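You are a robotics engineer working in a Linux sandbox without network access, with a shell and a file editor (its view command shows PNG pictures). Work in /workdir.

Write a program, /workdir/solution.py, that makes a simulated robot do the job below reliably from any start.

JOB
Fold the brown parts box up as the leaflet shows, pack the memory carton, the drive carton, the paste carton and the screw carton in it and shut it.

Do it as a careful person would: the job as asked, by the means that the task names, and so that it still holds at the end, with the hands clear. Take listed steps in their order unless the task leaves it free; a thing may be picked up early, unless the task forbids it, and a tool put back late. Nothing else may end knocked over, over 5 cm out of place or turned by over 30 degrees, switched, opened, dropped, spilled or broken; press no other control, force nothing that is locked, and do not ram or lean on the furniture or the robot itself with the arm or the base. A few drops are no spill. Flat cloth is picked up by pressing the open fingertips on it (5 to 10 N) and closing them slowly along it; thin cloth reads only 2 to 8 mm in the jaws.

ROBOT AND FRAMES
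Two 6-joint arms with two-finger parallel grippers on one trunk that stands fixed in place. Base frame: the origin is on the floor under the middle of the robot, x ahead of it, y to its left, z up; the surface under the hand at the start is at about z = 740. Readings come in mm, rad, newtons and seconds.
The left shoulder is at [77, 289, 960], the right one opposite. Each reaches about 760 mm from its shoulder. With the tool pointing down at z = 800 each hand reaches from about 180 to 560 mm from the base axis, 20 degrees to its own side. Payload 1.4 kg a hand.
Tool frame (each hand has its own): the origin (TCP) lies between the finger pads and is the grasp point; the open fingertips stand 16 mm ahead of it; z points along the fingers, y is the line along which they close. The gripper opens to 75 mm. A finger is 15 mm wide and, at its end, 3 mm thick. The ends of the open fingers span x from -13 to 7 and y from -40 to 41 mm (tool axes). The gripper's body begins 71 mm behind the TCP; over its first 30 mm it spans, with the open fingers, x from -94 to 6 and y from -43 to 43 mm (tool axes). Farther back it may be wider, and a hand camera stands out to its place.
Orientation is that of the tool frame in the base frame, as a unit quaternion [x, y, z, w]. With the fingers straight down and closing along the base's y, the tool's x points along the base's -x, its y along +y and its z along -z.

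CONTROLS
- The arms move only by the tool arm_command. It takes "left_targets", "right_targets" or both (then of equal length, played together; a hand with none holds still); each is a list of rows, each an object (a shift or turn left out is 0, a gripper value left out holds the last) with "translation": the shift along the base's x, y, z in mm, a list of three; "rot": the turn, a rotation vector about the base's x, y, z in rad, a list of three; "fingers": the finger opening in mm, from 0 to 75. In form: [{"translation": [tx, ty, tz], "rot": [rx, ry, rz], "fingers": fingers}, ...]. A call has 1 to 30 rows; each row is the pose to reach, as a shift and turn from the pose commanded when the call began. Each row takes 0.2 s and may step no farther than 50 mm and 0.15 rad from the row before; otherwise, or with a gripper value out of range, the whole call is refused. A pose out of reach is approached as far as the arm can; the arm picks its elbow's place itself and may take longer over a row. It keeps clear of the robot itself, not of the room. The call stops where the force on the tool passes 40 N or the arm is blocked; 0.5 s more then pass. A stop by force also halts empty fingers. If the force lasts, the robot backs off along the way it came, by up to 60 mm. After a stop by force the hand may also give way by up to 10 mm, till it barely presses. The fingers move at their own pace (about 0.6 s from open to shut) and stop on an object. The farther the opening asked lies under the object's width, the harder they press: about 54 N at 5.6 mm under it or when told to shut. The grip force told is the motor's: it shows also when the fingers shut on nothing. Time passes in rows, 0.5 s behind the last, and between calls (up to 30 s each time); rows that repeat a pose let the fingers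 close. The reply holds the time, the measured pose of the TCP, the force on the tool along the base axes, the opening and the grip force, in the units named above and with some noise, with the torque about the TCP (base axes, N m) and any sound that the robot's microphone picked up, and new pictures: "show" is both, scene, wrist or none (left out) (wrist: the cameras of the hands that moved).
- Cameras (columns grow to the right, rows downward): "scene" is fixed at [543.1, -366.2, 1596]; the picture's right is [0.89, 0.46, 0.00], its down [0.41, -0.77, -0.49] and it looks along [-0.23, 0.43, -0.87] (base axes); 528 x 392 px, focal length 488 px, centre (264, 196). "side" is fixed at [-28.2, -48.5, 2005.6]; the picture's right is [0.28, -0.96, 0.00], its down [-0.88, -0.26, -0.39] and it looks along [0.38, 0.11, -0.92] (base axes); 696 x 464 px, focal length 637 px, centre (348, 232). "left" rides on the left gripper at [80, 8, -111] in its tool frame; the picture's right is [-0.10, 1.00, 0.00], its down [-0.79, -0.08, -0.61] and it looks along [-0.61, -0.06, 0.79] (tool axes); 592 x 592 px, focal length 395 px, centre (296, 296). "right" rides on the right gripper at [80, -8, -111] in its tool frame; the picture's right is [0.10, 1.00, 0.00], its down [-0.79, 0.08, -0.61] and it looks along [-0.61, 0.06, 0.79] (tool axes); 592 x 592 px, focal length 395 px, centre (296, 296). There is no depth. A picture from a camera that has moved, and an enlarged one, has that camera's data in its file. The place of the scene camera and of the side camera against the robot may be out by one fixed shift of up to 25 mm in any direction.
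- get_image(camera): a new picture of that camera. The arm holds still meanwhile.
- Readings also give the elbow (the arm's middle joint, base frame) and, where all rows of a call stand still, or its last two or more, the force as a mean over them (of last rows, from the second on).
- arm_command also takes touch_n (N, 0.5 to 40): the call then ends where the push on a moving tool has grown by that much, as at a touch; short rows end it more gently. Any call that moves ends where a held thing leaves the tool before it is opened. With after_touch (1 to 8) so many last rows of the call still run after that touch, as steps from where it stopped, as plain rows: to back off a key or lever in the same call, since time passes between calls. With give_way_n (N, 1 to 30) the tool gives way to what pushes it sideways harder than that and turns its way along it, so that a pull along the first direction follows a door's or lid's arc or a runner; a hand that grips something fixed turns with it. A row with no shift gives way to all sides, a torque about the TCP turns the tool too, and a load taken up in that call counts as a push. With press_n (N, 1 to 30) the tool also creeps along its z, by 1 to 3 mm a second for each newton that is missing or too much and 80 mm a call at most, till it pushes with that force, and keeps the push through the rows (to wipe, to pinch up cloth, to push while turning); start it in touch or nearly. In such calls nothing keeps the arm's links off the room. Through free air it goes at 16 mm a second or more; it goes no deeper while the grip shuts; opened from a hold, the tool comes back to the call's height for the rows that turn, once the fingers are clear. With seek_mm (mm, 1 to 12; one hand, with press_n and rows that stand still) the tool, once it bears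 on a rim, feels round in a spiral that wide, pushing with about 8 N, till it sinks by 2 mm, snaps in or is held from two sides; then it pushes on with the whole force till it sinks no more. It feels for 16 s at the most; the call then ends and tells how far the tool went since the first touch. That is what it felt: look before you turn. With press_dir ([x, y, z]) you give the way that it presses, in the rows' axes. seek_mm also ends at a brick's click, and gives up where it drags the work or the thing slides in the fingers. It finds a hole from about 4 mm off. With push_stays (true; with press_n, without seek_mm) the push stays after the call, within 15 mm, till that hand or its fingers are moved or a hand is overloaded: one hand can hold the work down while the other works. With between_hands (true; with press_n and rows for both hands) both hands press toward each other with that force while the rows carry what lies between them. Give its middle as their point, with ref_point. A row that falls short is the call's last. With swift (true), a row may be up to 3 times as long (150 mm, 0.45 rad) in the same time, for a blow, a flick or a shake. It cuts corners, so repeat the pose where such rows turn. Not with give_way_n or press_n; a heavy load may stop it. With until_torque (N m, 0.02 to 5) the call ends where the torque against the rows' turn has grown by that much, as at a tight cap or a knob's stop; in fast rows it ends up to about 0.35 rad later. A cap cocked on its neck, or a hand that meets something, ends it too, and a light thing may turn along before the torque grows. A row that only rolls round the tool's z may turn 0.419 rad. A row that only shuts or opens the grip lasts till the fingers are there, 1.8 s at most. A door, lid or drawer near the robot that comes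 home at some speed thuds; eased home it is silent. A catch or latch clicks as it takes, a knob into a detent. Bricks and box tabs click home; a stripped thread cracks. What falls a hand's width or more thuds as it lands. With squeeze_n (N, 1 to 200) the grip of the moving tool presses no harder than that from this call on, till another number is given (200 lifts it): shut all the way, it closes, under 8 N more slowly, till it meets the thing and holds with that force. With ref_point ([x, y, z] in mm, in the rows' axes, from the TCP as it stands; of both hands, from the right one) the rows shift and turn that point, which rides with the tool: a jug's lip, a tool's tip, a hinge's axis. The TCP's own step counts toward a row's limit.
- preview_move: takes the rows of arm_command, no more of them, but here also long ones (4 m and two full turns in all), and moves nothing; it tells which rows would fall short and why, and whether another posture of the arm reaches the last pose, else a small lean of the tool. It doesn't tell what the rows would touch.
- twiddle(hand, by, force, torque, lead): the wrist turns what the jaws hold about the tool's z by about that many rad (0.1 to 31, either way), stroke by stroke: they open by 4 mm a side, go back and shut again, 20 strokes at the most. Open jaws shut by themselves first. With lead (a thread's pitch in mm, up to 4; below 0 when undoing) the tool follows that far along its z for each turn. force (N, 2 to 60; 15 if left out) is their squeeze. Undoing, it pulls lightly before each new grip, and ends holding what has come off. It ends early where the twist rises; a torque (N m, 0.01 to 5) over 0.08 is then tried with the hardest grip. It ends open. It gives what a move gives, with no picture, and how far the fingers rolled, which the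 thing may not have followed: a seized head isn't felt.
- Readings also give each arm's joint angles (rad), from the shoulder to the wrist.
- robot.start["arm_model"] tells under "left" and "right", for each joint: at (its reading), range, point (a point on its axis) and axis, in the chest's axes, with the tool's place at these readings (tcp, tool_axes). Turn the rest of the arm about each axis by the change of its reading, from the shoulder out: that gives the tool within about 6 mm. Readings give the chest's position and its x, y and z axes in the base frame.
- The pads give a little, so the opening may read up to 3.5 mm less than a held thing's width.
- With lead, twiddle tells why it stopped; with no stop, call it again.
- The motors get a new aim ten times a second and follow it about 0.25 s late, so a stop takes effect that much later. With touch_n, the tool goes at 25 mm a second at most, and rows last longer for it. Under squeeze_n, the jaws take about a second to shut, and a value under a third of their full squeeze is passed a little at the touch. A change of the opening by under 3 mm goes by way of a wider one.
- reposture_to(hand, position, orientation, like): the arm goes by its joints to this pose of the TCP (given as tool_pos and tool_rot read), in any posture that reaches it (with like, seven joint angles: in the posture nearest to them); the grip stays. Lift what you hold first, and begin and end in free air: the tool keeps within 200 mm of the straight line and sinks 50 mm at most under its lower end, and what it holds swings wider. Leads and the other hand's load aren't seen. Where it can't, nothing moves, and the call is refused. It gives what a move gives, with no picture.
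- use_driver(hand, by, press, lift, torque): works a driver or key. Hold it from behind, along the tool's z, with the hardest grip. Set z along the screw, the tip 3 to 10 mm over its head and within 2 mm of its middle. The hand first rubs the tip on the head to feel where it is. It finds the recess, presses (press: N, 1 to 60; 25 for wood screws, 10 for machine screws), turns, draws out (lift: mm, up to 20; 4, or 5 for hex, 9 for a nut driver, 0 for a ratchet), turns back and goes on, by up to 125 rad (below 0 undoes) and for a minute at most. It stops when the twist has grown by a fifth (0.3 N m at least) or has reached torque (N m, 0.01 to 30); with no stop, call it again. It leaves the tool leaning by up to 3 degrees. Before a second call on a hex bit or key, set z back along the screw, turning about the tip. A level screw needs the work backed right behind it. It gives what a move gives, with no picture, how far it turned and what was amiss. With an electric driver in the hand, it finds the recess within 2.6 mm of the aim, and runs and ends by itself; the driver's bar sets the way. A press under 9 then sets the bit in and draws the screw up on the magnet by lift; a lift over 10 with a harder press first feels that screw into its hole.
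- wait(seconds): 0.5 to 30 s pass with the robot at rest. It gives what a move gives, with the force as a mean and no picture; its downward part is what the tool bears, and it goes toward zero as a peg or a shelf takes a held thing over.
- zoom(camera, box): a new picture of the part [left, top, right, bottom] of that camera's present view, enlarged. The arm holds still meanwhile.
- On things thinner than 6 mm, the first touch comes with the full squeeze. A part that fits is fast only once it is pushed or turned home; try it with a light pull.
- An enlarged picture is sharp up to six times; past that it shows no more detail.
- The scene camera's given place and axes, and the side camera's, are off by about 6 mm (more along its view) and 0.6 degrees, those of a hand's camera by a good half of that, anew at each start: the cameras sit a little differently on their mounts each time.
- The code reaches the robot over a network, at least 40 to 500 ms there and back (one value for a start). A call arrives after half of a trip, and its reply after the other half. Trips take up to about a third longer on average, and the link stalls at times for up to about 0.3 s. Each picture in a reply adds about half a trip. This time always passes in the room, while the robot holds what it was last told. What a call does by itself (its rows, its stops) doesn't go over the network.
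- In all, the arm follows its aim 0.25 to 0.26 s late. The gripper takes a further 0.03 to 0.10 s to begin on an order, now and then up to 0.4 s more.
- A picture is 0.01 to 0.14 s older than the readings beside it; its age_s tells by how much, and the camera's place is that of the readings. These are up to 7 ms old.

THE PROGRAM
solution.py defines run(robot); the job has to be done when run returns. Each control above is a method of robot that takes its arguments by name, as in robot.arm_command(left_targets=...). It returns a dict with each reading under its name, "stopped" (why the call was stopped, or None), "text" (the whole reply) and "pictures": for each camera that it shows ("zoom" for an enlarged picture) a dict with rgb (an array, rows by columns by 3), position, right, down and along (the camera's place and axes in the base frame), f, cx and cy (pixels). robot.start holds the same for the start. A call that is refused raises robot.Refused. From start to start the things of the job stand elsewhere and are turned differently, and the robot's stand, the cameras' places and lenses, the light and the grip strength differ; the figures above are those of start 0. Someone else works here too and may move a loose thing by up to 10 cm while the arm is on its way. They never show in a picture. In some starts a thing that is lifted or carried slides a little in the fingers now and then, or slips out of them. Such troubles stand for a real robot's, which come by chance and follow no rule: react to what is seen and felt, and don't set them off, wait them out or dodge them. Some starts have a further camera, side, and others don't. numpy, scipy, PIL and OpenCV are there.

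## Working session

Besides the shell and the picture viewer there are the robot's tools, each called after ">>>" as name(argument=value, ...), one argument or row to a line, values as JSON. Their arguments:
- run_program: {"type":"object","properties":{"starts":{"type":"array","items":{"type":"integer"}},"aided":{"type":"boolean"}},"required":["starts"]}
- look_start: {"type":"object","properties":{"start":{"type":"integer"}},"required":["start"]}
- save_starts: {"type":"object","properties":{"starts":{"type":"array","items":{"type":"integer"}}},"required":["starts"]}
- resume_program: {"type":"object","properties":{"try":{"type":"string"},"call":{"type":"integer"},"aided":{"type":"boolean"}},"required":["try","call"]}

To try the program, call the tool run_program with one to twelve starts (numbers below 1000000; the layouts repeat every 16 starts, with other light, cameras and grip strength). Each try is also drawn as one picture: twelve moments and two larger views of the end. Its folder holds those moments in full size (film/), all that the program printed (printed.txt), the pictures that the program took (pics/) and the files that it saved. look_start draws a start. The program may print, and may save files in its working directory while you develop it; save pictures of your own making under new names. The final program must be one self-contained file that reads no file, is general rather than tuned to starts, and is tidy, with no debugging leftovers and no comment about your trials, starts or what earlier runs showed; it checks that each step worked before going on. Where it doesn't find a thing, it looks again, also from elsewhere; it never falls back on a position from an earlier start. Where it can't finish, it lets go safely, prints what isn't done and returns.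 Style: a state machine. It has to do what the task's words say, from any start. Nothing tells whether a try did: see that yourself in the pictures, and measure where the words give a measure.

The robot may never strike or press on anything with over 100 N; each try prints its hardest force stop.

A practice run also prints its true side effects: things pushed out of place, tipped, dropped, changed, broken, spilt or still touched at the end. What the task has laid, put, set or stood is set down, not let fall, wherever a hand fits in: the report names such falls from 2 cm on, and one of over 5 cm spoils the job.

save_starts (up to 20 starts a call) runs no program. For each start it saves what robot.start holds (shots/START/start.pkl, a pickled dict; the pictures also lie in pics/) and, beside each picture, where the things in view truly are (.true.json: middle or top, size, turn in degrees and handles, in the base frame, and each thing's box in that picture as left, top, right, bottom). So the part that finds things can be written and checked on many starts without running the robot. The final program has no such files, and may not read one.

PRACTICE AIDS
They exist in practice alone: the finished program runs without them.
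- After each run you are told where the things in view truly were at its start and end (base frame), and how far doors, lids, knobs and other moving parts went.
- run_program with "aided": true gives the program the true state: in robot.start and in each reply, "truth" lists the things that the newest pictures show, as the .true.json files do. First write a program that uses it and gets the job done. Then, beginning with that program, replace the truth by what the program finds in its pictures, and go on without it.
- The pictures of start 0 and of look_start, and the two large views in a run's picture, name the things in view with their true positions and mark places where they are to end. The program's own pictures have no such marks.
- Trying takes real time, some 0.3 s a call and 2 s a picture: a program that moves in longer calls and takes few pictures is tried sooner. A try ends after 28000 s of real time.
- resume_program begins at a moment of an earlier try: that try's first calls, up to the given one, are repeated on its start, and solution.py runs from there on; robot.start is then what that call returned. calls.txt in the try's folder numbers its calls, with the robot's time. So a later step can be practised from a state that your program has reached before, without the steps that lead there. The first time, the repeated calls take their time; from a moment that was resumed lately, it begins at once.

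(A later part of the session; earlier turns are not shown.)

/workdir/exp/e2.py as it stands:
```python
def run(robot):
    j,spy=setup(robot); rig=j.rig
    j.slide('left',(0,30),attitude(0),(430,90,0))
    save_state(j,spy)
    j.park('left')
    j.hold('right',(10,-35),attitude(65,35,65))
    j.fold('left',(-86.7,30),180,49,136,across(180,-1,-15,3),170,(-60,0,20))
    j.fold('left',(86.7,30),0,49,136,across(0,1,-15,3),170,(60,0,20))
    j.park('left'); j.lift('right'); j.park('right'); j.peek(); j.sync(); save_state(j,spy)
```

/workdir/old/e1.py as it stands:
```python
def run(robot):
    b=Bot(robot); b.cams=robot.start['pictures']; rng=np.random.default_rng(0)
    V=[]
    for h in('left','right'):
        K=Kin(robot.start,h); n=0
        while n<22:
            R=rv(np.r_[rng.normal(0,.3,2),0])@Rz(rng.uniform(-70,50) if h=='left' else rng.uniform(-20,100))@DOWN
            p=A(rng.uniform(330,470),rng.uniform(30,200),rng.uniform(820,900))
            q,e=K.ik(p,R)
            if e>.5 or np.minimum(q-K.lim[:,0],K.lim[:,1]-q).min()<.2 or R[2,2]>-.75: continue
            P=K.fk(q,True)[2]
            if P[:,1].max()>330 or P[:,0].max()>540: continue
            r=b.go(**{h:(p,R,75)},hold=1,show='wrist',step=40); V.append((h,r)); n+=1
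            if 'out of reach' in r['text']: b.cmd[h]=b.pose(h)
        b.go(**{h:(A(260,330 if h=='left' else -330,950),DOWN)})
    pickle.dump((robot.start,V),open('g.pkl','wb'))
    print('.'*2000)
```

```bash
cd /workdir; ls; cat go.sh show.sh; wc -l src/*.py exp/*.py
```

```text
__pycache__
an.py
an2.py
build.sh
exp
fits.pkl
go.sh
lay.py
lib.py
mont.py
old
pics
rect.py
runs
s2.py
shots
show.sh
solution.py
src
srch.py
start0
#!/bin/bash
cd /workdir; cat exp/e1.py exp/e2.py > exp/x.py; ./build.sh exp/x.py ${1:+$(ls runs/$1*/state_$2.pkl)}
#!/bin/bash
cd /workdir; R=${3:-$(ls -d runs/* | tail -1)}; cat $R/log.txt | cut -c1-220 | uniq; python3 mont.py ${1:-3} ${2:-480} $R/p[0-9]*.jpg
  125 src/a_geometry.py
  234 src/b_arm.py
   84 src/c_view.py
  190 src/d_box.py
   67 src/dev.py
   76 exp/e1.py
    9 exp/e2.py
   85 exp/x.py
  870 total
```

```bash
cd /workdir; cat src/a_geometry.py src/b_arm.py
```

```text
"""Fold the brown parts box, pack the four cartons in it and shut it.

Lengths are in mm and angles in degrees, except joint angles and rotation vectors (rad).
A pose is a 4 x 4 matrix. "World" is the base frame with the table top at z = TABLE_Z.
"""
import math

import cv2
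import numpy as np
from scipy.spatial.transform import Rotation

TABLE_Z = 740.0
TIP = 16.0  # the fingertips stand this far ahead of the TCP
FINGERTIPS = (0.0, 0.0, TIP)
HANDS = ("left", "right")
X, Y, Z = np.eye(3)
DOWN = np.diag([-1.0, 1.0, -1.0])


class Trouble(Exception):
    """A step could not be done or did not have its effect."""


# ---------------------------------------------------------------- geometry

def vec(*values):
    return np.array(values, float)


def unit(v):
    v = np.asarray(v, float)
    return v / (np.linalg.norm(v, axis=-1, keepdims=True) + 1e-12)


def sind(angle):
    return np.sin(np.radians(angle))


def cosd(angle):
    return np.cos(np.radians(angle))


def wrap(angle, period=360.0):
    return (angle + period / 2) % period - period / 2


def from_rotvec(v):
    return cv2.Rodrigues(np.array(v, float))[0]


def to_rotvec(rot):
    return Rotation.from_matrix(rot).as_rotvec()


def angle_of(m):
    return math.degrees(math.acos(max(-1.0, min(1.0, (np.trace(m[:3, :3]) - 1) / 2))))


def turn(axis, angle):
    return from_rotvec(unit(axis) * np.radians(angle))


def pose(position=(0, 0, 0), rot=np.eye(3)):
    m = np.eye(4)
    m[:3, :3] = rot
    m[:3, 3] = position
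    return m


def inverse(m):
    return pose(-m[:3, :3].T @ m[:3, 3], m[:3, :3].T)


def apply(m, points):
    return np.asarray(points, float) @ m[:3, :3].T + m[:3, 3]


def about(point, rot):
    """The pose that turns space by rot about a point."""
    point = np.asarray(point, float)
    return pose(point - rot @ point, rot)


def nudge(six):
    """A pose from a shift and a rotation vector in degrees."""
    return pose(six[:3], from_rotvec(np.radians(six[3:6])))


def on_table(x, y, yaw):
    return pose((x, y, TABLE_Z), turn(Z, yaw))


def heading(v):
    return float(np.degrees(np.arctan2(v[1], v[0])))


def blend(a, b, share):
    rot = from_rotvec(share * to_rotvec(b[:3, :3] @ a[:3, :3].T)) @ a[:3, :3]
    return pose(a[:3, 3] + share * (b[:3, 3] - a[:3, 3]), rot)


def attitude(yaw, lean=0.0, toward=0.0):
    """Fingers down, turned by yaw, then leant so that they point toward a heading."""
    return turn(vec(sind(toward), -cosd(toward), 0), lean) @ turn(Z, yaw) @ DOWN


def tip_at(point, rot, spot=FINGERTIPS):
    """The tool pose that puts a spot of the tool (by default the fingertips) on a point."""
    return pose(np.asarray(point, float) - rot @ np.asarray(spot, float), rot)


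def lowest_tip(tool, width=0.0):
    """The height of the lowest corner of the fingers' ends."""
    return apply(tool, block((-4, 4), (-width / 2 - 3, width / 2 + 3), (TIP,)))[:, 2].min()


def block(xs, ys, zs):
    return np.array([(x, y, z) for x in xs for y in ys for z in zs], float)


def jacobian(function, x, step=0.01):
    value = function(x)
    return value, np.array([(function(x + step * e) - value) / step for e in np.eye(len(x))]).T


# ---------------------------------------------------------------- arms

class Arm:
    """Kinematics of one arm, and how its true pose differs from the one that it reads."""

    JOINTS = [0, 1, 3, 4, 5, 6]
    # Spread of the errors: joint offsets, base shift, camera mount, sag under the arm's weight.
    SPREAD = vec(0.7, 0.7, 0.7, 3, 3, 3, 20, 20, 12, 3, 3, 6, 0.4, 0.4, 0.4, 0.5, 0.5, 0.5)
    STIFFNESS = vec(350, 400, 330, 13, 13.5, 9)  # of the joints, N m / rad
    SHOULDER, UPPER, FORE, CRANK, WRIST = 20.0, 264.0, 252.3, 0.2402, 73.9
    HAND = vec(44.0, 0.0, 166.3)  # the TCP as seen from the middle of the wrist

    def __init__(self, side, start):
        model = start["arm_model"][side]
        points = np.array(model["point"]) + start["chest position"]
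        self.side = side
        self.base = np.round(vec(*points[0, :2], points[1, 2]))
        self.limits = np.array(model["range"])[self.JOINTS]
        self.errors = np.zeros(len(self.SPREAD))
        self.note(start)
        self.home = self.commanded = self.reading
        self.opening = self.width
        self.doubt = 0.0  # how little the commanded pose is known, after a call was cut short
        self.mount = inverse(self.reading) @ camera_pose(start["pictures"][side])

    def note(self, reply):
        side = self.side
        self.reading = pose(reply[side + "_tool_pos"],
                            Rotation.from_quat(reply[side + "_tool_rot"]).as_matrix())
        self.force = np.array(reply[side + "_force"])
        self.width = reply[side + "_grip_width"]

    def skeleton(self, q):
        """The places of shoulder, elbow, wrist pitch and wrist, and the tool's pose."""
        out = vec(math.cos(q[0]), -math.sin(q[0]), 0)
        across = vec(-out[1], out[0], 0)
        pitch = q[1] + q[2] + q[3]
        points = [self.base + self.SHOULDER * out]
        for length, angle in ((self.UPPER, q[1]), (self.FORE, q[1] + q[2] - self.CRANK), (self.WRIST, pitch)):
            link = math.sin(angle) * out + math.cos(angle) * Z
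            points.append(points[-1] + length * link)
        x = math.cos(pitch) * out - math.sin(pitch) * Z
        y = math.sin(q[4]) * across + math.cos(q[4]) * link
        z = math.sin(q[4]) * link - math.cos(q[4]) * across
        rot = np.array([math.cos(q[5]) * x - math.sin(q[5]) * y, math.sin(q[5]) * x + math.cos(q[5]) * y, z]).T
        return np.array(points), pose(points[-1] + rot @ self.HAND, rot)

    def forward(self, q):
        return self.skeleton(q)[1]

    def joints(self, tool):
        """Joint angles for a tool pose; beyond its reach the arm is stretched out."""
        x, _, z = tool[:3, :3].T
        wrist = apply(tool, -self.HAND) - self.base
        out = unit(wrist * (1, 1, 0))
        pitch = math.atan2(z @ out, z[2]) % (2 * np.pi)
        ahead = wrist @ out - self.SHOULDER - self.WRIST * math.sin(pitch)
        up = wrist[2] - self.WRIST * math.cos(pitch)
        bend = (ahead ** 2 + up ** 2 - self.UPPER ** 2 - self.FORE ** 2) / (2 * self.UPPER * self.FORE)
        bend = math.acos(max(-1.0, min(1.0, bend)))
        lift = math.atan2(ahead, up) - math.atan2(self.FORE * math.sin(bend),
                                                  self.UPPER + self.FORE * math.cos(bend))
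        unrolled = math.cos(pitch) * out - math.sin(pitch) * Z
        return vec(-math.atan2(out[1], out[0]), lift, bend + self.CRANK, pitch - lift - bend - self.CRANK,
                   math.acos(max(-1.0, min(1.0, z[0] * out[1] - z[1] * out[0]))),
                   math.atan2(tool[:3, 1] @ unrolled, x @ unrolled))

    def offsets(self, q, errors):
        hand = (self.WRIST + 36 * math.sin(q[4])) * math.sin(q[1] + q[2] + q[3])
        fore = hand + self.FORE * math.sin(q[1] + q[2] - self.CRANK)
        levers = vec((fore + self.UPPER * math.sin(q[1])) / 400, fore / 300, hand / 150)
        return np.radians(errors[:6] + vec(0, *(errors[15:18] * levers), 0, 0))

    def true_pose(self, q, errors=None):
        """Where the tool truly is when the joints read q."""
        errors = self.errors if errors is None else errors
        return pose(errors[6:9]) @ self.forward(q + self.offsets(q, errors))

    def joints_for(self, target):
        """The joint readings that put the tool at a true pose."""
        q = self.joints(pose(-self.errors[6:9]) @ target)
        return q - self.offsets(q - np.radians(self.errors[:6]), self.errors)

    def room(self, target):
        """How far the joints stay from their ends at a true pose; below 0 it is out of reach."""
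        read = self.joints_for(target)
        both = np.array([read, read + self.offsets(read, self.errors)])
        return min((both - self.limits[:, 0]).min(), (self.limits[:, 1] - both).min(), both[:, 2].min() - 0.42)

    def slopes(self, q, spot):
        """How a spot of the tool moves with each joint."""
        return jacobian(lambda angles: apply(self.forward(angles), spot), q, 1e-4)[1]

    def pushing(self, target, force, spot=FINGERTIPS):
        """The pose to ask for so that a spot of the tool, held up at target, pushes with a force."""
        q = self.joints_for(target)
        give = np.asarray(force, float) @ self.slopes(q, spot) / 1000 / self.STIFFNESS
        return target @ inverse(self.forward(q)) @ self.forward(q + give)

    @property
    def actual(self):
        return self.true_pose(self.joints(self.reading))

    @property
    def aim(self):
        return self.true_pose(self.joints(self.commanded))


class Rig:
    """Moves the hands through true poses and takes the pictures."""

    def __init__(self, robot):
        self.robot = robot
        self.arms = {side: Arm(side, robot.start) for side in HANDS}
        self.scene = robot.start["pictures"]["scene"]
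        self.scene_fix = np.eye(4)
        self.heard = ""

    def rows(self, ways, step, swing):
        """Cut ways into rows of (pose as read, opening). A waypoint is a pose, an opening or both."""
        arms = self.arms
        now = {side: (arms[side].aim, arms[side].opening) for side in ways}
        rows = {side: [] for side in ways}
        for index in range(max(map(len, ways.values()))):
            goals, count = {}, 1
            for side, way in ways.items():
                target, opening = now[side]
                point = way[index] if index < len(way) else ()
                for item in point if isinstance(point, tuple) else (point,):
                    if np.ndim(item):
                        target = item
                    else:
                        opening = float(item)
                goals[side] = target, opening
                change = inverse(now[side][0]) @ target
                count = max(count, np.linalg.norm(change[:3, 3]) / step, angle_of(change) / swing)
            count = math.ceil(count - 1e-6)
            for side, (target, opening) in goals.items():
                for k in range(1, count + 1):
                    between = blend(now[side][0], target, k / count)
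                    if arms[side].room(between) < min(0.0, arms[side].room(now[side][0]) - 1e-3):
                        raise Trouble(f"the {side} hand can't reach {np.round(target[:3, 3])}")
                    rows[side].append((arms[side].forward(arms[side].joints_for(between)), opening))
            now = goals
        return rows

    def move(self, ways, step=35.0, swing=7.5, rest=0, **options):
        """Play the hands' ways together. Returns whether they ran to their ends."""
        rows = self.rows(ways, step, swing)
        rows = {side: way + way[-1:] * rest for side, way in rows.items()}
        for first in range(0, len(next(iter(rows.values()))), 30):
            if not self.send({side: way[first:first + 30] for side, way in rows.items()}, options):
                return False
        return True

    def send(self, rows, options):
        call = dict(options)
        for side, way in rows.items():
            origin = self.arms[side].commanded
            call[side + "_targets"] = [
                {"translation": (target[:3, 3] - origin[:3, 3]).tolist(),
                 "rot": to_rotvec(target[:3, :3] @ origin[:3, :3].T).tolist(),
                 "fingers": float(np.clip(opening, 0, 75))} for target, opening in way]
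        reply = self.robot.arm_command(**call)
        self.heard += reply["text"]
        whole = not reply["stopped"] and "out of reach" not in reply["text"]
        for side, arm in self.arms.items():
            arm.note(reply)
            if side in rows:
                arm.commanded, arm.opening = rows[side][-1]
                if not whole:
                    arm.commanded, arm.doubt = arm.reading, 1.0
        return whole

    def swing_way(self, side, begin, end):
        """Poses from one to another with the joints turning evenly, the tips no lower than the ends."""
        arm = self.arms[side]
        first, last = arm.joints_for(begin), arm.joints_for(end)
        lowest = min(apply(begin, FINGERTIPS)[2], apply(end, FINGERTIPS)[2])
        for count in range(1, 90):
            way = [arm.true_pose(q) for q in np.linspace(first, last, count + 1)]
            changes = [inverse(a) @ b for a, b in zip(way, way[1:])]
            if all(np.linalg.norm(c[:3, 3]) < 33 and angle_of(c) < 7.4 for c in changes):
                break
        raised = [pose(Z * max(0.0, lowest - apply(p, FINGERTIPS)[2])) @ p for p in way]
        return [a if arm.room(a) >= 0 else b for a, b in zip(raised, way)][1:]

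    def travel(self, side, target, opening=None, height=75.0):
        """Rise to a height over the table, cross over and come down to a pose in free air."""
        arm = self.arms[side]

        def above(low):
            high = pose(Z * max(0.0, TABLE_Z + height - apply(low, FINGERTIPS)[2])) @ low
            outward = np.cross(high[:3, 3] - arm.base, Z)
            for lean in range(0, 40, 3):
                leant = about(apply(high, FINGERTIPS), turn(outward, lean)) @ high
                if arm.room(leant) >= min(0.05, arm.room(low)):
                    return leant
            return high

        begin, end = above(arm.aim), above(target)
        opening = arm.opening if opening is None else opening
        way = [begin] + [(p, opening) for p in self.swing_way(side, begin, end)] + [target]
        if not self.move({side: way}):
            raise Trouble(f"the {side} hand was stopped on its way")
        if arm.doubt > 0.2:
            arm.commanded = blend(arm.commanded, arm.reading, arm.doubt)
            arm.doubt /= 1 + arm.doubt

    def hand_view(self, side):
        arm = self.arms[side]
        picture = self.robot.get_image(camera=side)["pictures"][side]
        arm.reading = camera_pose(picture) @ inverse(arm.mount)
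        view = View(picture, arm.actual @ arm.mount @ nudge(arm.errors[9:15]), side)
        view.hide_robot(self.arms)
        return view

    def scene_view(self, centre=None, size=None):
        """The scene camera's picture, or an enlarged part of it, size wide around a point."""
        where = camera_pose(self.scene) @ self.scene_fix
        if centre is None:
            picture = self.robot.get_image(camera="scene")["pictures"]["scene"]
        else:
            whole = vec(*self.scene["rgb"].shape[1::-1])
            pixel, depth = View(self.scene, where).project(centre)
            half = whole / 2 * min(1.0, size * self.scene["f"] / depth / whole[1])
            pixel = np.clip(pixel, half, whole - half)
            box = [int(round(v)) for v in (*(pixel - half), *(pixel + half))]
            picture = self.robot.zoom(camera="scene", box=box)["pictures"]["zoom"]
        view = View(picture, where)
        view.hide_robot(self.arms)
        return view
```

```bash
cd /workdir; cat src/c_view.py src/d_box.py src/dev.py build.sh lib.py
```

```text
# ---------------------------------------------------------------- pictures

def camera_pose(picture):
    axes = np.c_[picture["right"], picture["down"], picture["along"]]
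    return pose(picture["position"], Rotation.from_matrix(axes).as_matrix())


def gripper_solids(width):
    """Convex pieces of a gripper in its tool frame; the last two are its motor and its camera."""
    sections = ((16, -5, 3), (-8, -28, 7), (-36, -56, 18), (-48, -94, 23), (-62, -94, 23))
    solids = []
    for sign in (-1, 1):
        rings = [block((back, 6.5), (sign * width / 2, sign * (width / 2 + thick)), (z,))
                 for z, back, thick in sections]
        solids += [np.r_[a, b] for a, b in zip(rings, rings[1:])]
    reach = max(43, width / 2 + 23)
    return solids + [block((-94, 6), (-reach, reach), (-66, -57)), block((-94, 6), (-43, 43), (-82, -62)),
                     block((-74, -15), (-29, 29), (-185, -82)), block((-15, 100), (-20, 20), (-130, -100))]


class View:
    """A picture with the true pose of its camera."""

    def __init__(self, picture, where, side=None):
        self.rgb = picture["rgb"]
        self.pose = where
        self.side = side
        self.f = picture["f"]
        self.centre = vec(picture["cx"], picture["cy"]) - 0.5
        self.smooth = cv2.GaussianBlur(self.rgb.astype(np.float32), (0, 0), 0.7)
        red, _, blue = cv2.split(self.smooth)
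        self.brown = (red - blue) / (red + blue + 20)
        self.clear = np.ones(self.rgb.shape[:2], np.uint8)

    def project(self, points):
        """Pixels and depths of world points."""
        return self.project_local(apply(inverse(self.pose), points))

    def project_local(self, points):
        depth = points[..., 2]
        return self.centre + self.f * points[..., :2] / np.maximum(depth, 5.0)[..., None], depth

    def on_level(self, pixels, z):
        """The world points at height z that these pixels show."""
        pixels = (np.asarray(pixels, float) - self.centre) / self.f
        rays = np.concatenate([pixels, np.ones_like(pixels[..., :1])], -1) @ self.pose[:3, :3].T
        return self.pose[:3, 3] + rays * ((z - self.pose[2, 3]) / np.minimum(rays[..., 2:], -1e-3))

    def hide_robot(self, arms):
        """Mark the pixels that the arms cover."""
        for side, arm in arms.items():
            own, tool = side == self.side, arm.actual
            solids = [apply(tool, solid) for solid in gripper_solids(arm.width)]
            if own:
                solids = solids[:-2]
            else:
                joints = arm.skeleton(arm.joints(tool))[0]
                ball = block((-32, 32), (-32, 32), (-32, 32))
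                solids += [np.r_[a + ball, b + ball] for a, b in zip(joints, joints[1:])]
            for solid in solids:
                pixels, depth = self.project(solid)
                if (depth > 15).sum() > 2:
                    hull = cv2.convexHull(np.clip(pixels[depth > 15], -9000, 9000).astype(np.int32))
                    cv2.fillConvexPoly(self.clear, hull, 0)
                    rim = (4 if own else 8) * self.f / max(depth.mean(), 100)
                    cv2.polylines(self.clear, [hull], True, 0, int(rim) + 1)

    @staticmethod
    def sample(image, pixels, border=cv2.BORDER_REPLICATE):
        grid = np.asarray(pixels, np.float32)
        flat = grid.reshape(len(grid), -1, 2)
        values = cv2.remap(image, flat[..., 0], flat[..., 1], cv2.INTER_LINEAR, borderMode=border)
        return values.reshape(grid.shape[:-1] + image.shape[2:])

    def shows(self, points):
        pixels, depth = self.project(points)
        return (depth > 25) & (self.sample(self.clear, pixels, cv2.BORDER_CONSTANT) > 0)

    def from_above(self, image, xs, ys, z):
        """An image laid out on a level grid (rows along y), and where the grid is in view."""
        grid = np.stack([*np.meshgrid(xs, ys), np.full((len(ys), len(xs)), z)], -1)
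        return self.sample(image, self.project(grid)[0]), self.shows(grid)


# ---------------------------------------------------------------- the box

CARD = 3.0  # thickness of the board


def mirrored(half):
    return half + [(-u, v) for u, v in reversed(half)]


def die_cut():
    """The panels as name: (parent, point on the crease, axis that folds it up, outline).

    The box frame has its origin under the middle of the floor, x toward the right side and
    y toward the lid.
    """
    panels = {
        "floor": (None, None, None, mirrored([(86.7, -71.5), (86.7, 71.5)])),
        "front wall": ("floor", (0, -71.5), -X, mirrored([(86.2, -120.5), (86.2, -71.5)])),
        "wall top": ("front wall", (0, -120.5), -X, mirrored([(82.5, -127.5), (82.5, -120.5)])),
        "inner wall": ("wall top", (0, -127.5), -X, mirrored(
            [(29, -172.7), (31, -175.8), (63, -175.8), (65, -172.7), (80.5, -172.7), (82.5, -127.5)])),
        "back wall": ("floor", (0, 71.5), X, mirrored([(86.4, 71.5), (86.4, 121)])),
        "lid": ("back wall", (0, 121), X, mirrored([(81.5, 121), (81.5, 253)])),
        "lid flap": ("lid", (0, 253), X, mirrored([(76.5, 253), (65.5, 294)])),
    }
    for side, s in (("left", -1), ("right", 1)):
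        ear = [(89.5, 68), (134, 68), (134, 104.5), (123.5, 125), (89.5, 125)]
        wing = [(81.5, 128), (92, 131), (101, 138.5), (113, 153), (122.5, 173), (122.5, 231), (81.5, 246)]
        for name, parent, crease, axis, outline in (
                ("side", "floor", (86.7, 0), -s * Y, [(86.7, -68), (135.5, -68), (135.5, 68), (86.7, 68)]),
                ("front ear", side + " side", (0, -68), -X, [(u, -v) for u, v in reversed(ear)]),
                ("back ear", side + " side", (0, 68), X, ear),
                ("lid wing", "lid", (81.5, 0), -s * Y, wing)):
            panels[f"{side} {name}"] = (parent, (s * crease[0], crease[1]), axis,
                                        [(s * u, v) for u, v in outline[::s]])
    return panels


PANELS = die_cut()
SLOTS = [[(a, -62), (b, -62), (b, -66.5), (a, -66.5)] for a, b in ((29, 65.5), (-65.5, -29))]


def cut_edges(spacing=4.0):
    """Points along the blank's cut edges: place, outward normal and panel of each."""
    points, normals, owners = [], [], []
    for name, (_, _, _, outline) in PANELS.items():
        creases = [(vec(*at), axis[:2]) for other, (parent, at, axis, _) in PANELS.items()
                   if parent and name in (other, parent)]
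        for ring in [outline] + (SLOTS if name == "floor" else []):
            for a, b in zip(np.array(ring, float), np.roll(np.array(ring, float), -1, 0)):
                length, along = np.linalg.norm(b - a), unit(b - a)
                out = vec(along[1], -along[0])
                if length < 8 or any(abs(out @ axis) + abs((a - at) @ out) < 0.01 for at, axis in creases):
                    continue
                for distance in np.linspace(3, length - 3, max(2, int(length / spacing))):
                    points.append((*(a + distance * along), 0))
                    normals.append((*out, 0))
                    owners.append(name)
    return np.array(points), np.array(normals), np.array(owners)


EDGE_POINTS, EDGE_NORMALS, EDGE_OWNERS = cut_edges()


def panel_poses(angles):
    """For each panel, the pose that takes its points on the flat blank into the box frame."""
    poses = {"floor": np.eye(4)}
    for name, (parent, crease, axis, _) in PANELS.items():
        if parent:
            fold = from_rotvec(axis * np.radians(angles.get(name, 0.0)))
            poses[name] = poses[parent] @ about((*crease, CARD / 2), fold)
    return poses


def match_blank(view, centre, reach, yaws, cell=4.0):
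    """Where the flat blank's outline fits a picture best: (score, x, y, yaw)."""
    half = int(330 / cell)
    span = np.arange(-half - int(reach / cell), half + int(reach / cell) + 1) * cell
    brown, seen = view.from_above(view.brown, centre[0] + span, centre[1] + span, TABLE_Z + CARD)
    brown = cv2.GaussianBlur(np.clip(brown, -0.1, 0.3), (0, 0), 1.5)
    seen = cv2.erode(seen.astype(np.uint8), np.ones((5, 5), np.uint8))
    slope = np.dstack([cv2.Sobel(brown, cv2.CV_32F, 1, 0), cv2.Sobel(brown, cv2.CV_32F, 0, 1)])
    slope *= seen[..., None]
    best = (-np.inf,)
    for yaw in yaws:
        shape = np.zeros((2 * half + 1,) * 2, np.float32)
        for _, _, _, outline in PANELS.values():
            corners = np.array(outline) @ turn(Z, yaw)[:2, :2].T / cell + half
            cv2.fillPoly(shape, [np.round(corners).astype(np.int32)], 1.0)
        pattern = np.dstack([cv2.Sobel(shape, cv2.CV_32F, 1, 0), cv2.Sobel(shape, cv2.CV_32F, 0, 1)])
        _, score, _, (column, row) = cv2.minMaxLoc(cv2.matchTemplate(slope, pattern, cv2.TM_CCORR))
        best = max(best, (score, centre[0] + span[column + half], centre[1] + span[row + half], yaw))
    return best


def sight_blank(view, guess, searches=(24, 16, 12, 8, 6, 4, 4)):
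    """Fit the flat blank's edges. Returns its pose in the camera's frame, the weight matrix of
    that pose (for a nudge of the camera) and how many edge points agree with it."""
    seen = inverse(view.pose) @ guess
    for search in searches:
        points = EDGE_POINTS.copy()
        points[((inverse(seen)[:3, 3] - points) * EDGE_NORMALS).sum(1) < 0, 2] = CARD
        local = apply(seen, points)
        pixels, depth = view.project_local(local)
        along = view.project_local(apply(seen, points + np.cross(EDGE_NORMALS, Z)))[0] - pixels
        across = unit(np.c_[along[:, 1], -along[:, 0]])
        steps = np.arange(-search - 1, search + 1.1, 0.5)
        profile = view.sample(view.brown, pixels[:, None] + steps[:, None] * across[:, None])
        drop, steps = profile[:, :-4] - profile[:, 4:], steps[2:-2]
        pick = (drop * (1 - 0.4 * np.abs(steps) / search)).argmax(1)
        found = pixels + across * steps[pick, None]
        use = ((depth > 30) & (drop[np.arange(len(pick)), pick] > 0.06)
               & (view.sample(view.clear, found, cv2.BORDER_CONSTANT) > 0))
        if use.sum() < 20:
            return seen, np.zeros((6, 6)), 0

        def misses(six):
            moved = view.project_local(apply(nudge(six), local[use]))[0]
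            return ((moved - found[use]) * across[use]).sum(1)

        six = np.zeros(6)
        for _ in range(5):
            miss, slope = jacobian(misses, six)
            weighted = slope.T / (1 + (6 * miss / search) ** 2)
            six -= np.linalg.solve(weighted @ slope + 0.02 * np.eye(6), weighted @ miss)
        seen = nudge(six) @ seen
    good = np.abs(miss) < 1.2
    spread = 4 * np.linalg.inv(slope[good].T @ slope[good] + 1e-4 * np.eye(6))
    spread += np.diag(vec(0.8, 0.8, 0.8, 0.2, 0.2, 0.2) ** 2)
    return seen, np.linalg.cholesky(np.linalg.inv(spread)).T, int(good.sum())


def finger_peaks(width):
    """The points of the two fingers that stand highest in the hand's picture."""
    return block((5.0,), (-width / 2 - 1.5, width / 2 + 1.5), (15.0,))


def sight_fingers(arm, views):
    """The rays to the fingers' peaks, from pictures with the card behind them, or None."""
    brown = np.sort([view.brown for view in views], axis=0)[len(views) * 2 // 3]
    view, rays = views[0], []
    for pixel in view.project_local(apply(inverse(arm.mount), finger_peaks(arm.width)))[0]:
        corner = np.round(pixel - (45, 40)).astype(int)
        patch = brown[corner[1]:corner[1] + 85, corner[0]:corner[0] + 90]
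        card, finger = np.median(patch[:12]), np.percentile(patch[-12:], 4)
        _, labels, stats, _ = cv2.connectedComponentsWithStats((patch < (card + finger) / 2).astype(np.uint8))
        if card - finger < 0.06 or len(stats) < 2:
            return None
        rows, columns = np.nonzero(labels == 1 + stats[1:, cv2.CC_STAT_AREA].argmax())
        if rows.min() == 0:
            return None
        peak = vec(columns[rows <= rows.min() + 2].mean(), rows.min() - 0.5)
        rays.append((corner + peak - view.centre) / view.f)
    return np.array(rays)


def calibrate(arms, sightings, fingers, touches, place):
    """Find both arms' errors and the flat blank's place from what the hands saw and felt."""
    count = len(Arm.SPREAD)

    def split(x):
        return {side: x[3 + i * count:3 + (i + 1) * count] * Arm.SPREAD for i, side in enumerate(HANDS)}

    def misses(x):
        errors, blank, out = split(x), on_table(*x[:3]), [x[3:], (x[:3] - place) / 100]
        for side, arm in arms.items():
            out.append((arm.true_pose(arm.joints(arm.home), errors[side]) - arm.home)[:3, 3] / 5)
        for side, width, rays in fingers:
            peaks = apply(inverse(arms[side].mount @ nudge(errors[side][9:15])), finger_peaks(width))
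            out.append((peaks[:, :2] / peaks[:, 2:] - rays).ravel() / vec(0.002, 0.005, 0.002, 0.005))
        for side, q in touches:
            out.append([(lowest_tip(arms[side].true_pose(q, errors[side])) - TABLE_Z - CARD) / 0.5])
        for side, q, seen, weight in sightings:
            arm, error = arms[side], errors[side]
            gap = inverse(arm.true_pose(q, error) @ arm.mount @ nudge(error[9:15])) @ blank @ inverse(seen)
            out.append(weight @ np.r_[gap[:3, 3], np.degrees(cv2.Rodrigues(gap[:3, :3])[0].ravel())])
        return np.concatenate(out)

    x = np.concatenate([place] + [arms[side].errors / Arm.SPREAD for side in HANDS])
    first = len(x) + 6 + 4 * len(fingers) + len(touches)
    for tolerance in (100, 10, 4, 4):
        miss, slope = jacobian(misses, x)
        size = np.linalg.norm(miss[first:].reshape(-1, 6), axis=1)
        weighted = slope.T * np.r_[np.ones(first), np.repeat(1 / (1 + (size / tolerance) ** 2), 6)]
        x = x - np.linalg.solve(weighted @ slope, weighted @ miss)
    for side, errors in split(x).items():
        arms[side].errors = errors
    return x[:3], np.r_[size, miss[len(x) + 6:first]]


# ---- development helpers
import pickle, base64, traceback, time
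from scipy.optimize import nnls
np.set_printoptions(precision=1, suppress=True, linewidth=200)
LOG=open('log.txt','w')
def log(*a): print(*a,file=LOG,flush=True)
SHORT={'left side':'LS','right side':'RS','left front ear':'LF','right front ear':'RF','left back ear':'LB','right back ear':'RB','front wall':'FW','wall top':'WT','inner wall':'IW','back wall':'BW','lid':'LID','lid flap':'FL','left lid wing':'LW','right lid wing':'RW'}
def _cyl(a,b,r):
    z=unit(b-a);x=unit(np.cross(z,[.3,.5,.8]));y=np.cross(z,x);t=np.arange(10)*36
    c=r*(cosd(t)[:,None]*x+sind(t)[:,None]*y); return np.r_[a+c,b+c]
def _solids(a,q,w):
    P,T=a.skeleton(q); g=gripper_solids(w); n=vec(math.sin(q[0]),math.cos(q[0]),0); d=unit(P[3]-P[2]); x5=-np.cross(n,d); p5=P[3]+39.5*x5
    return {'f1':apply(T,np.concatenate(g[:4])),'f2':apply(T,np.concatenate(g[4:8])),'body':apply(T,g[9]),
     'mot':_cyl(apply(T,(-44.5,0,-82)),apply(T,(-44.5,0,-190)),29),'j5':_cyl(p5-5*x5,p5+55*x5,32),'j4':_cyl(P[2]-35*n,P[2]+35*n,31),
     'br':np.r_[_cyl(p5-5*x5,p5+20*x5,30),_cyl(P[2]-30*n,P[2]+30*n,25)],'fore':_cyl(P[1],P[2],36),'cam':_cyl(apply(T,(-15,0,-112)),apply(T,(95,0,-118)),12)}
def _dist(A,B):
    M=np.r_[np.c_[A.T,-B.T],[np.r_[np.ones(len(A)),np.zeros(len(B))]*1e4],[np.r_[np.zeros(len(A)),np.ones(len(B))]*1e4]]; c=A.mean(0); M[:3,:len(A)]-=c[:,None]; M[:3,len(A):]+=c[:,None]
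    return nnls(M,vec(0,0,0,1e4,1e4))[1]
def _gap(SA,SB):
    c=sorted((np.linalg.norm(A[:,None]-B[None],axis=2).min()-(100 if 'fore' in (a,b) else 0),a,b) for a,A in SA.items() for b,B in SB.items())[:24]
    return min((round(_dist(SA[a],SB[b])),a,b) for _,a,b in c)
def _felt(a,cmd,rd):
    q=a.joints(rd); w=1/vec(1,1.2,1,.1,.1,.05)
    return np.linalg.lstsq(a.slopes(q,FINGERTIPS).T/1000*w[:,None],(a.joints(cmd)-q)*a.STIFFNESS*w*vec(1,1,1,1,1,1),rcond=None)[0]
def _i(v): return '('+','.join(f'{x:.0f}' for x in v)+')'
def _f(v): return '('+','.join(f'{x:.1f}' for x in v)+')'
class Spy:
    def __init__(s,robot): s.r=robot; s.start=robot.start; s.Refused=robot.Refused; s.n=0; s.truth={}; s.rig=None; s.box=None; s.quiet=False
    def __getattr__(s,name):
        def call(**kw):
            r=getattr(s.r,name)(**kw); s.n+=1; s.last=r
            if name=='arm_command':
                for h in HANDS:
                    if h+'_targets' in kw and s.rig and not s.quiet:
                        a=s.rig.arms[h]; w=kw[h+'_targets'][-1]; c=pose(a.commanded[:3,3]+w['translation'],from_rotvec(w['rot'])@a.commanded[:3,:3])
                        rd=pose(r[h+'_tool_pos'],Rotation.from_quat(r[h+'_tool_rot']).as_matrix())
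                        t=apply(a.true_pose(a.joints(rd)),(0,0,TIP))
                        if s.box: t=apply(inverse(s.box()),t)
                        log(f" #{s.n} {r['clock']:.0f}s {h[0]} tip{_f(t)} lag{_i(rd[:3,3]-c[:3,3])} F{_i(r[h+'_force'])} g{r[h+'_grip_width']}")
                for l in r['text'].split('\n'):
                    if not l.startswith(('clock','left_','right_','chest','left joints','right joints','hardest','stops so')): log(f'   !#{s.n}',l[:170])
            if r.get('pictures') and r.get('truth'):
                for t in r['truth']: s.truth[t['name'].replace('brown parts box ','')]=t
                now={t['name'][16:]:t['now'] for t in r['truth'] if 'now' in t}
                if not s.quiet: log(f' #{s.n} T',*[f"{v}={now[k]:.0f}" for k,v in SHORT.items() if abs(now.get(k,0))>0.7],*[_i(t['centre']+[t['yaw'],t['tilt']]) for t in r['truth'] if t['name']=='brown parts box'])
            return r
        return call
    def peek(s,cam,c,P,size):
        d=np.asarray(P,float)-c['position']; z=d@c['along']
        x=c['cx']+c['f']*(d@c['right'])/z; y=c['cy']+c['f']*(d@c['down'])/z; w=size*c['f']/z/2; hh=w*c['cy']/c['cx']
        r=s.zoom(camera=cam,box=[max(0,int(x-w)),max(0,int(y-hh)),int(min(2*c['cx'],x+w)),int(min(2*c['cy'],y+hh))])
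        cv2.imwrite(f'p{s.n:03d}.jpg',r['pictures']['zoom']['rgb'][...,::-1]); return r
def save_state(job,spy):
    r=job.rig.robot; job.rig.robot=None
    def plain(o): return ('obj',type(o).__name__,{k:plain(v) for k,v in o.__dict__.items() if not callable(v)}) if type(o).__name__ in globals() and hasattr(o,'__dict__') else {k:plain(v) for k,v in o.items()} if isinstance(o,dict) else [plain(v) for v in o] if isinstance(o,list) else ('zeros',o.shape) if isinstance(o,np.ndarray) and o.ndim==3 and o.size>1e5 else o
    import zlib
    open(f'state_{spy.n}.pkl','wb').write(zlib.compress(pickle.dumps((plain(job),spy.n)))); job.rig.robot=r
    log('STATE',spy.n)
def load_state(spy):
    def build(o):
        if isinstance(o,tuple) and len(o)==3 and isinstance(o[0],str) and o[0]=='obj':
            x=object.__new__(globals()[o[1]]); x.__dict__.update({k:build(v) for k,v in o[2].items()}); return x
        if isinstance(o,tuple) and len(o)==2 and isinstance(o[0],str) and o[0]=='zeros': return np.zeros(o[1],np.uint8)
        return {k:build(v) for k,v in o.items()} if isinstance(o,dict) else [build(v) for v in o] if isinstance(o,list) else o
    import zlib
    d,spy.n=pickle.loads(zlib.decompress(base64.b64decode(STATE))); job=build(d); job.rig.robot=spy; spy.rig=job.rig
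    return job
#!/bin/bash
# build.sh experiment.py [state.pkl]
cd /workdir
cat src/[a-z]_*.py src/dev.py > solution.py
if [ -n "$2" ]; then echo "STATE='$(base64 -w0 $2)'" >> solution.py; else echo "STATE=None" >> solution.py; fi
cat $1 >> solution.py
python3 -m py_compile solution.py
import glob,pickle
for _f_ in sorted(glob.glob('/workdir/src/[a-z]_*.py'))+['/workdir/src/dev.py']: exec(compile(open(_f_).read().replace("open('log.txt','w')","__import__('sys').stdout"),_f_,'exec'))
def start(i): return pickle.load(open(f'/workdir/shots/{i}/start.pkl','rb'))
__all__=[k for k in globals() if not k.startswith('__')]
```

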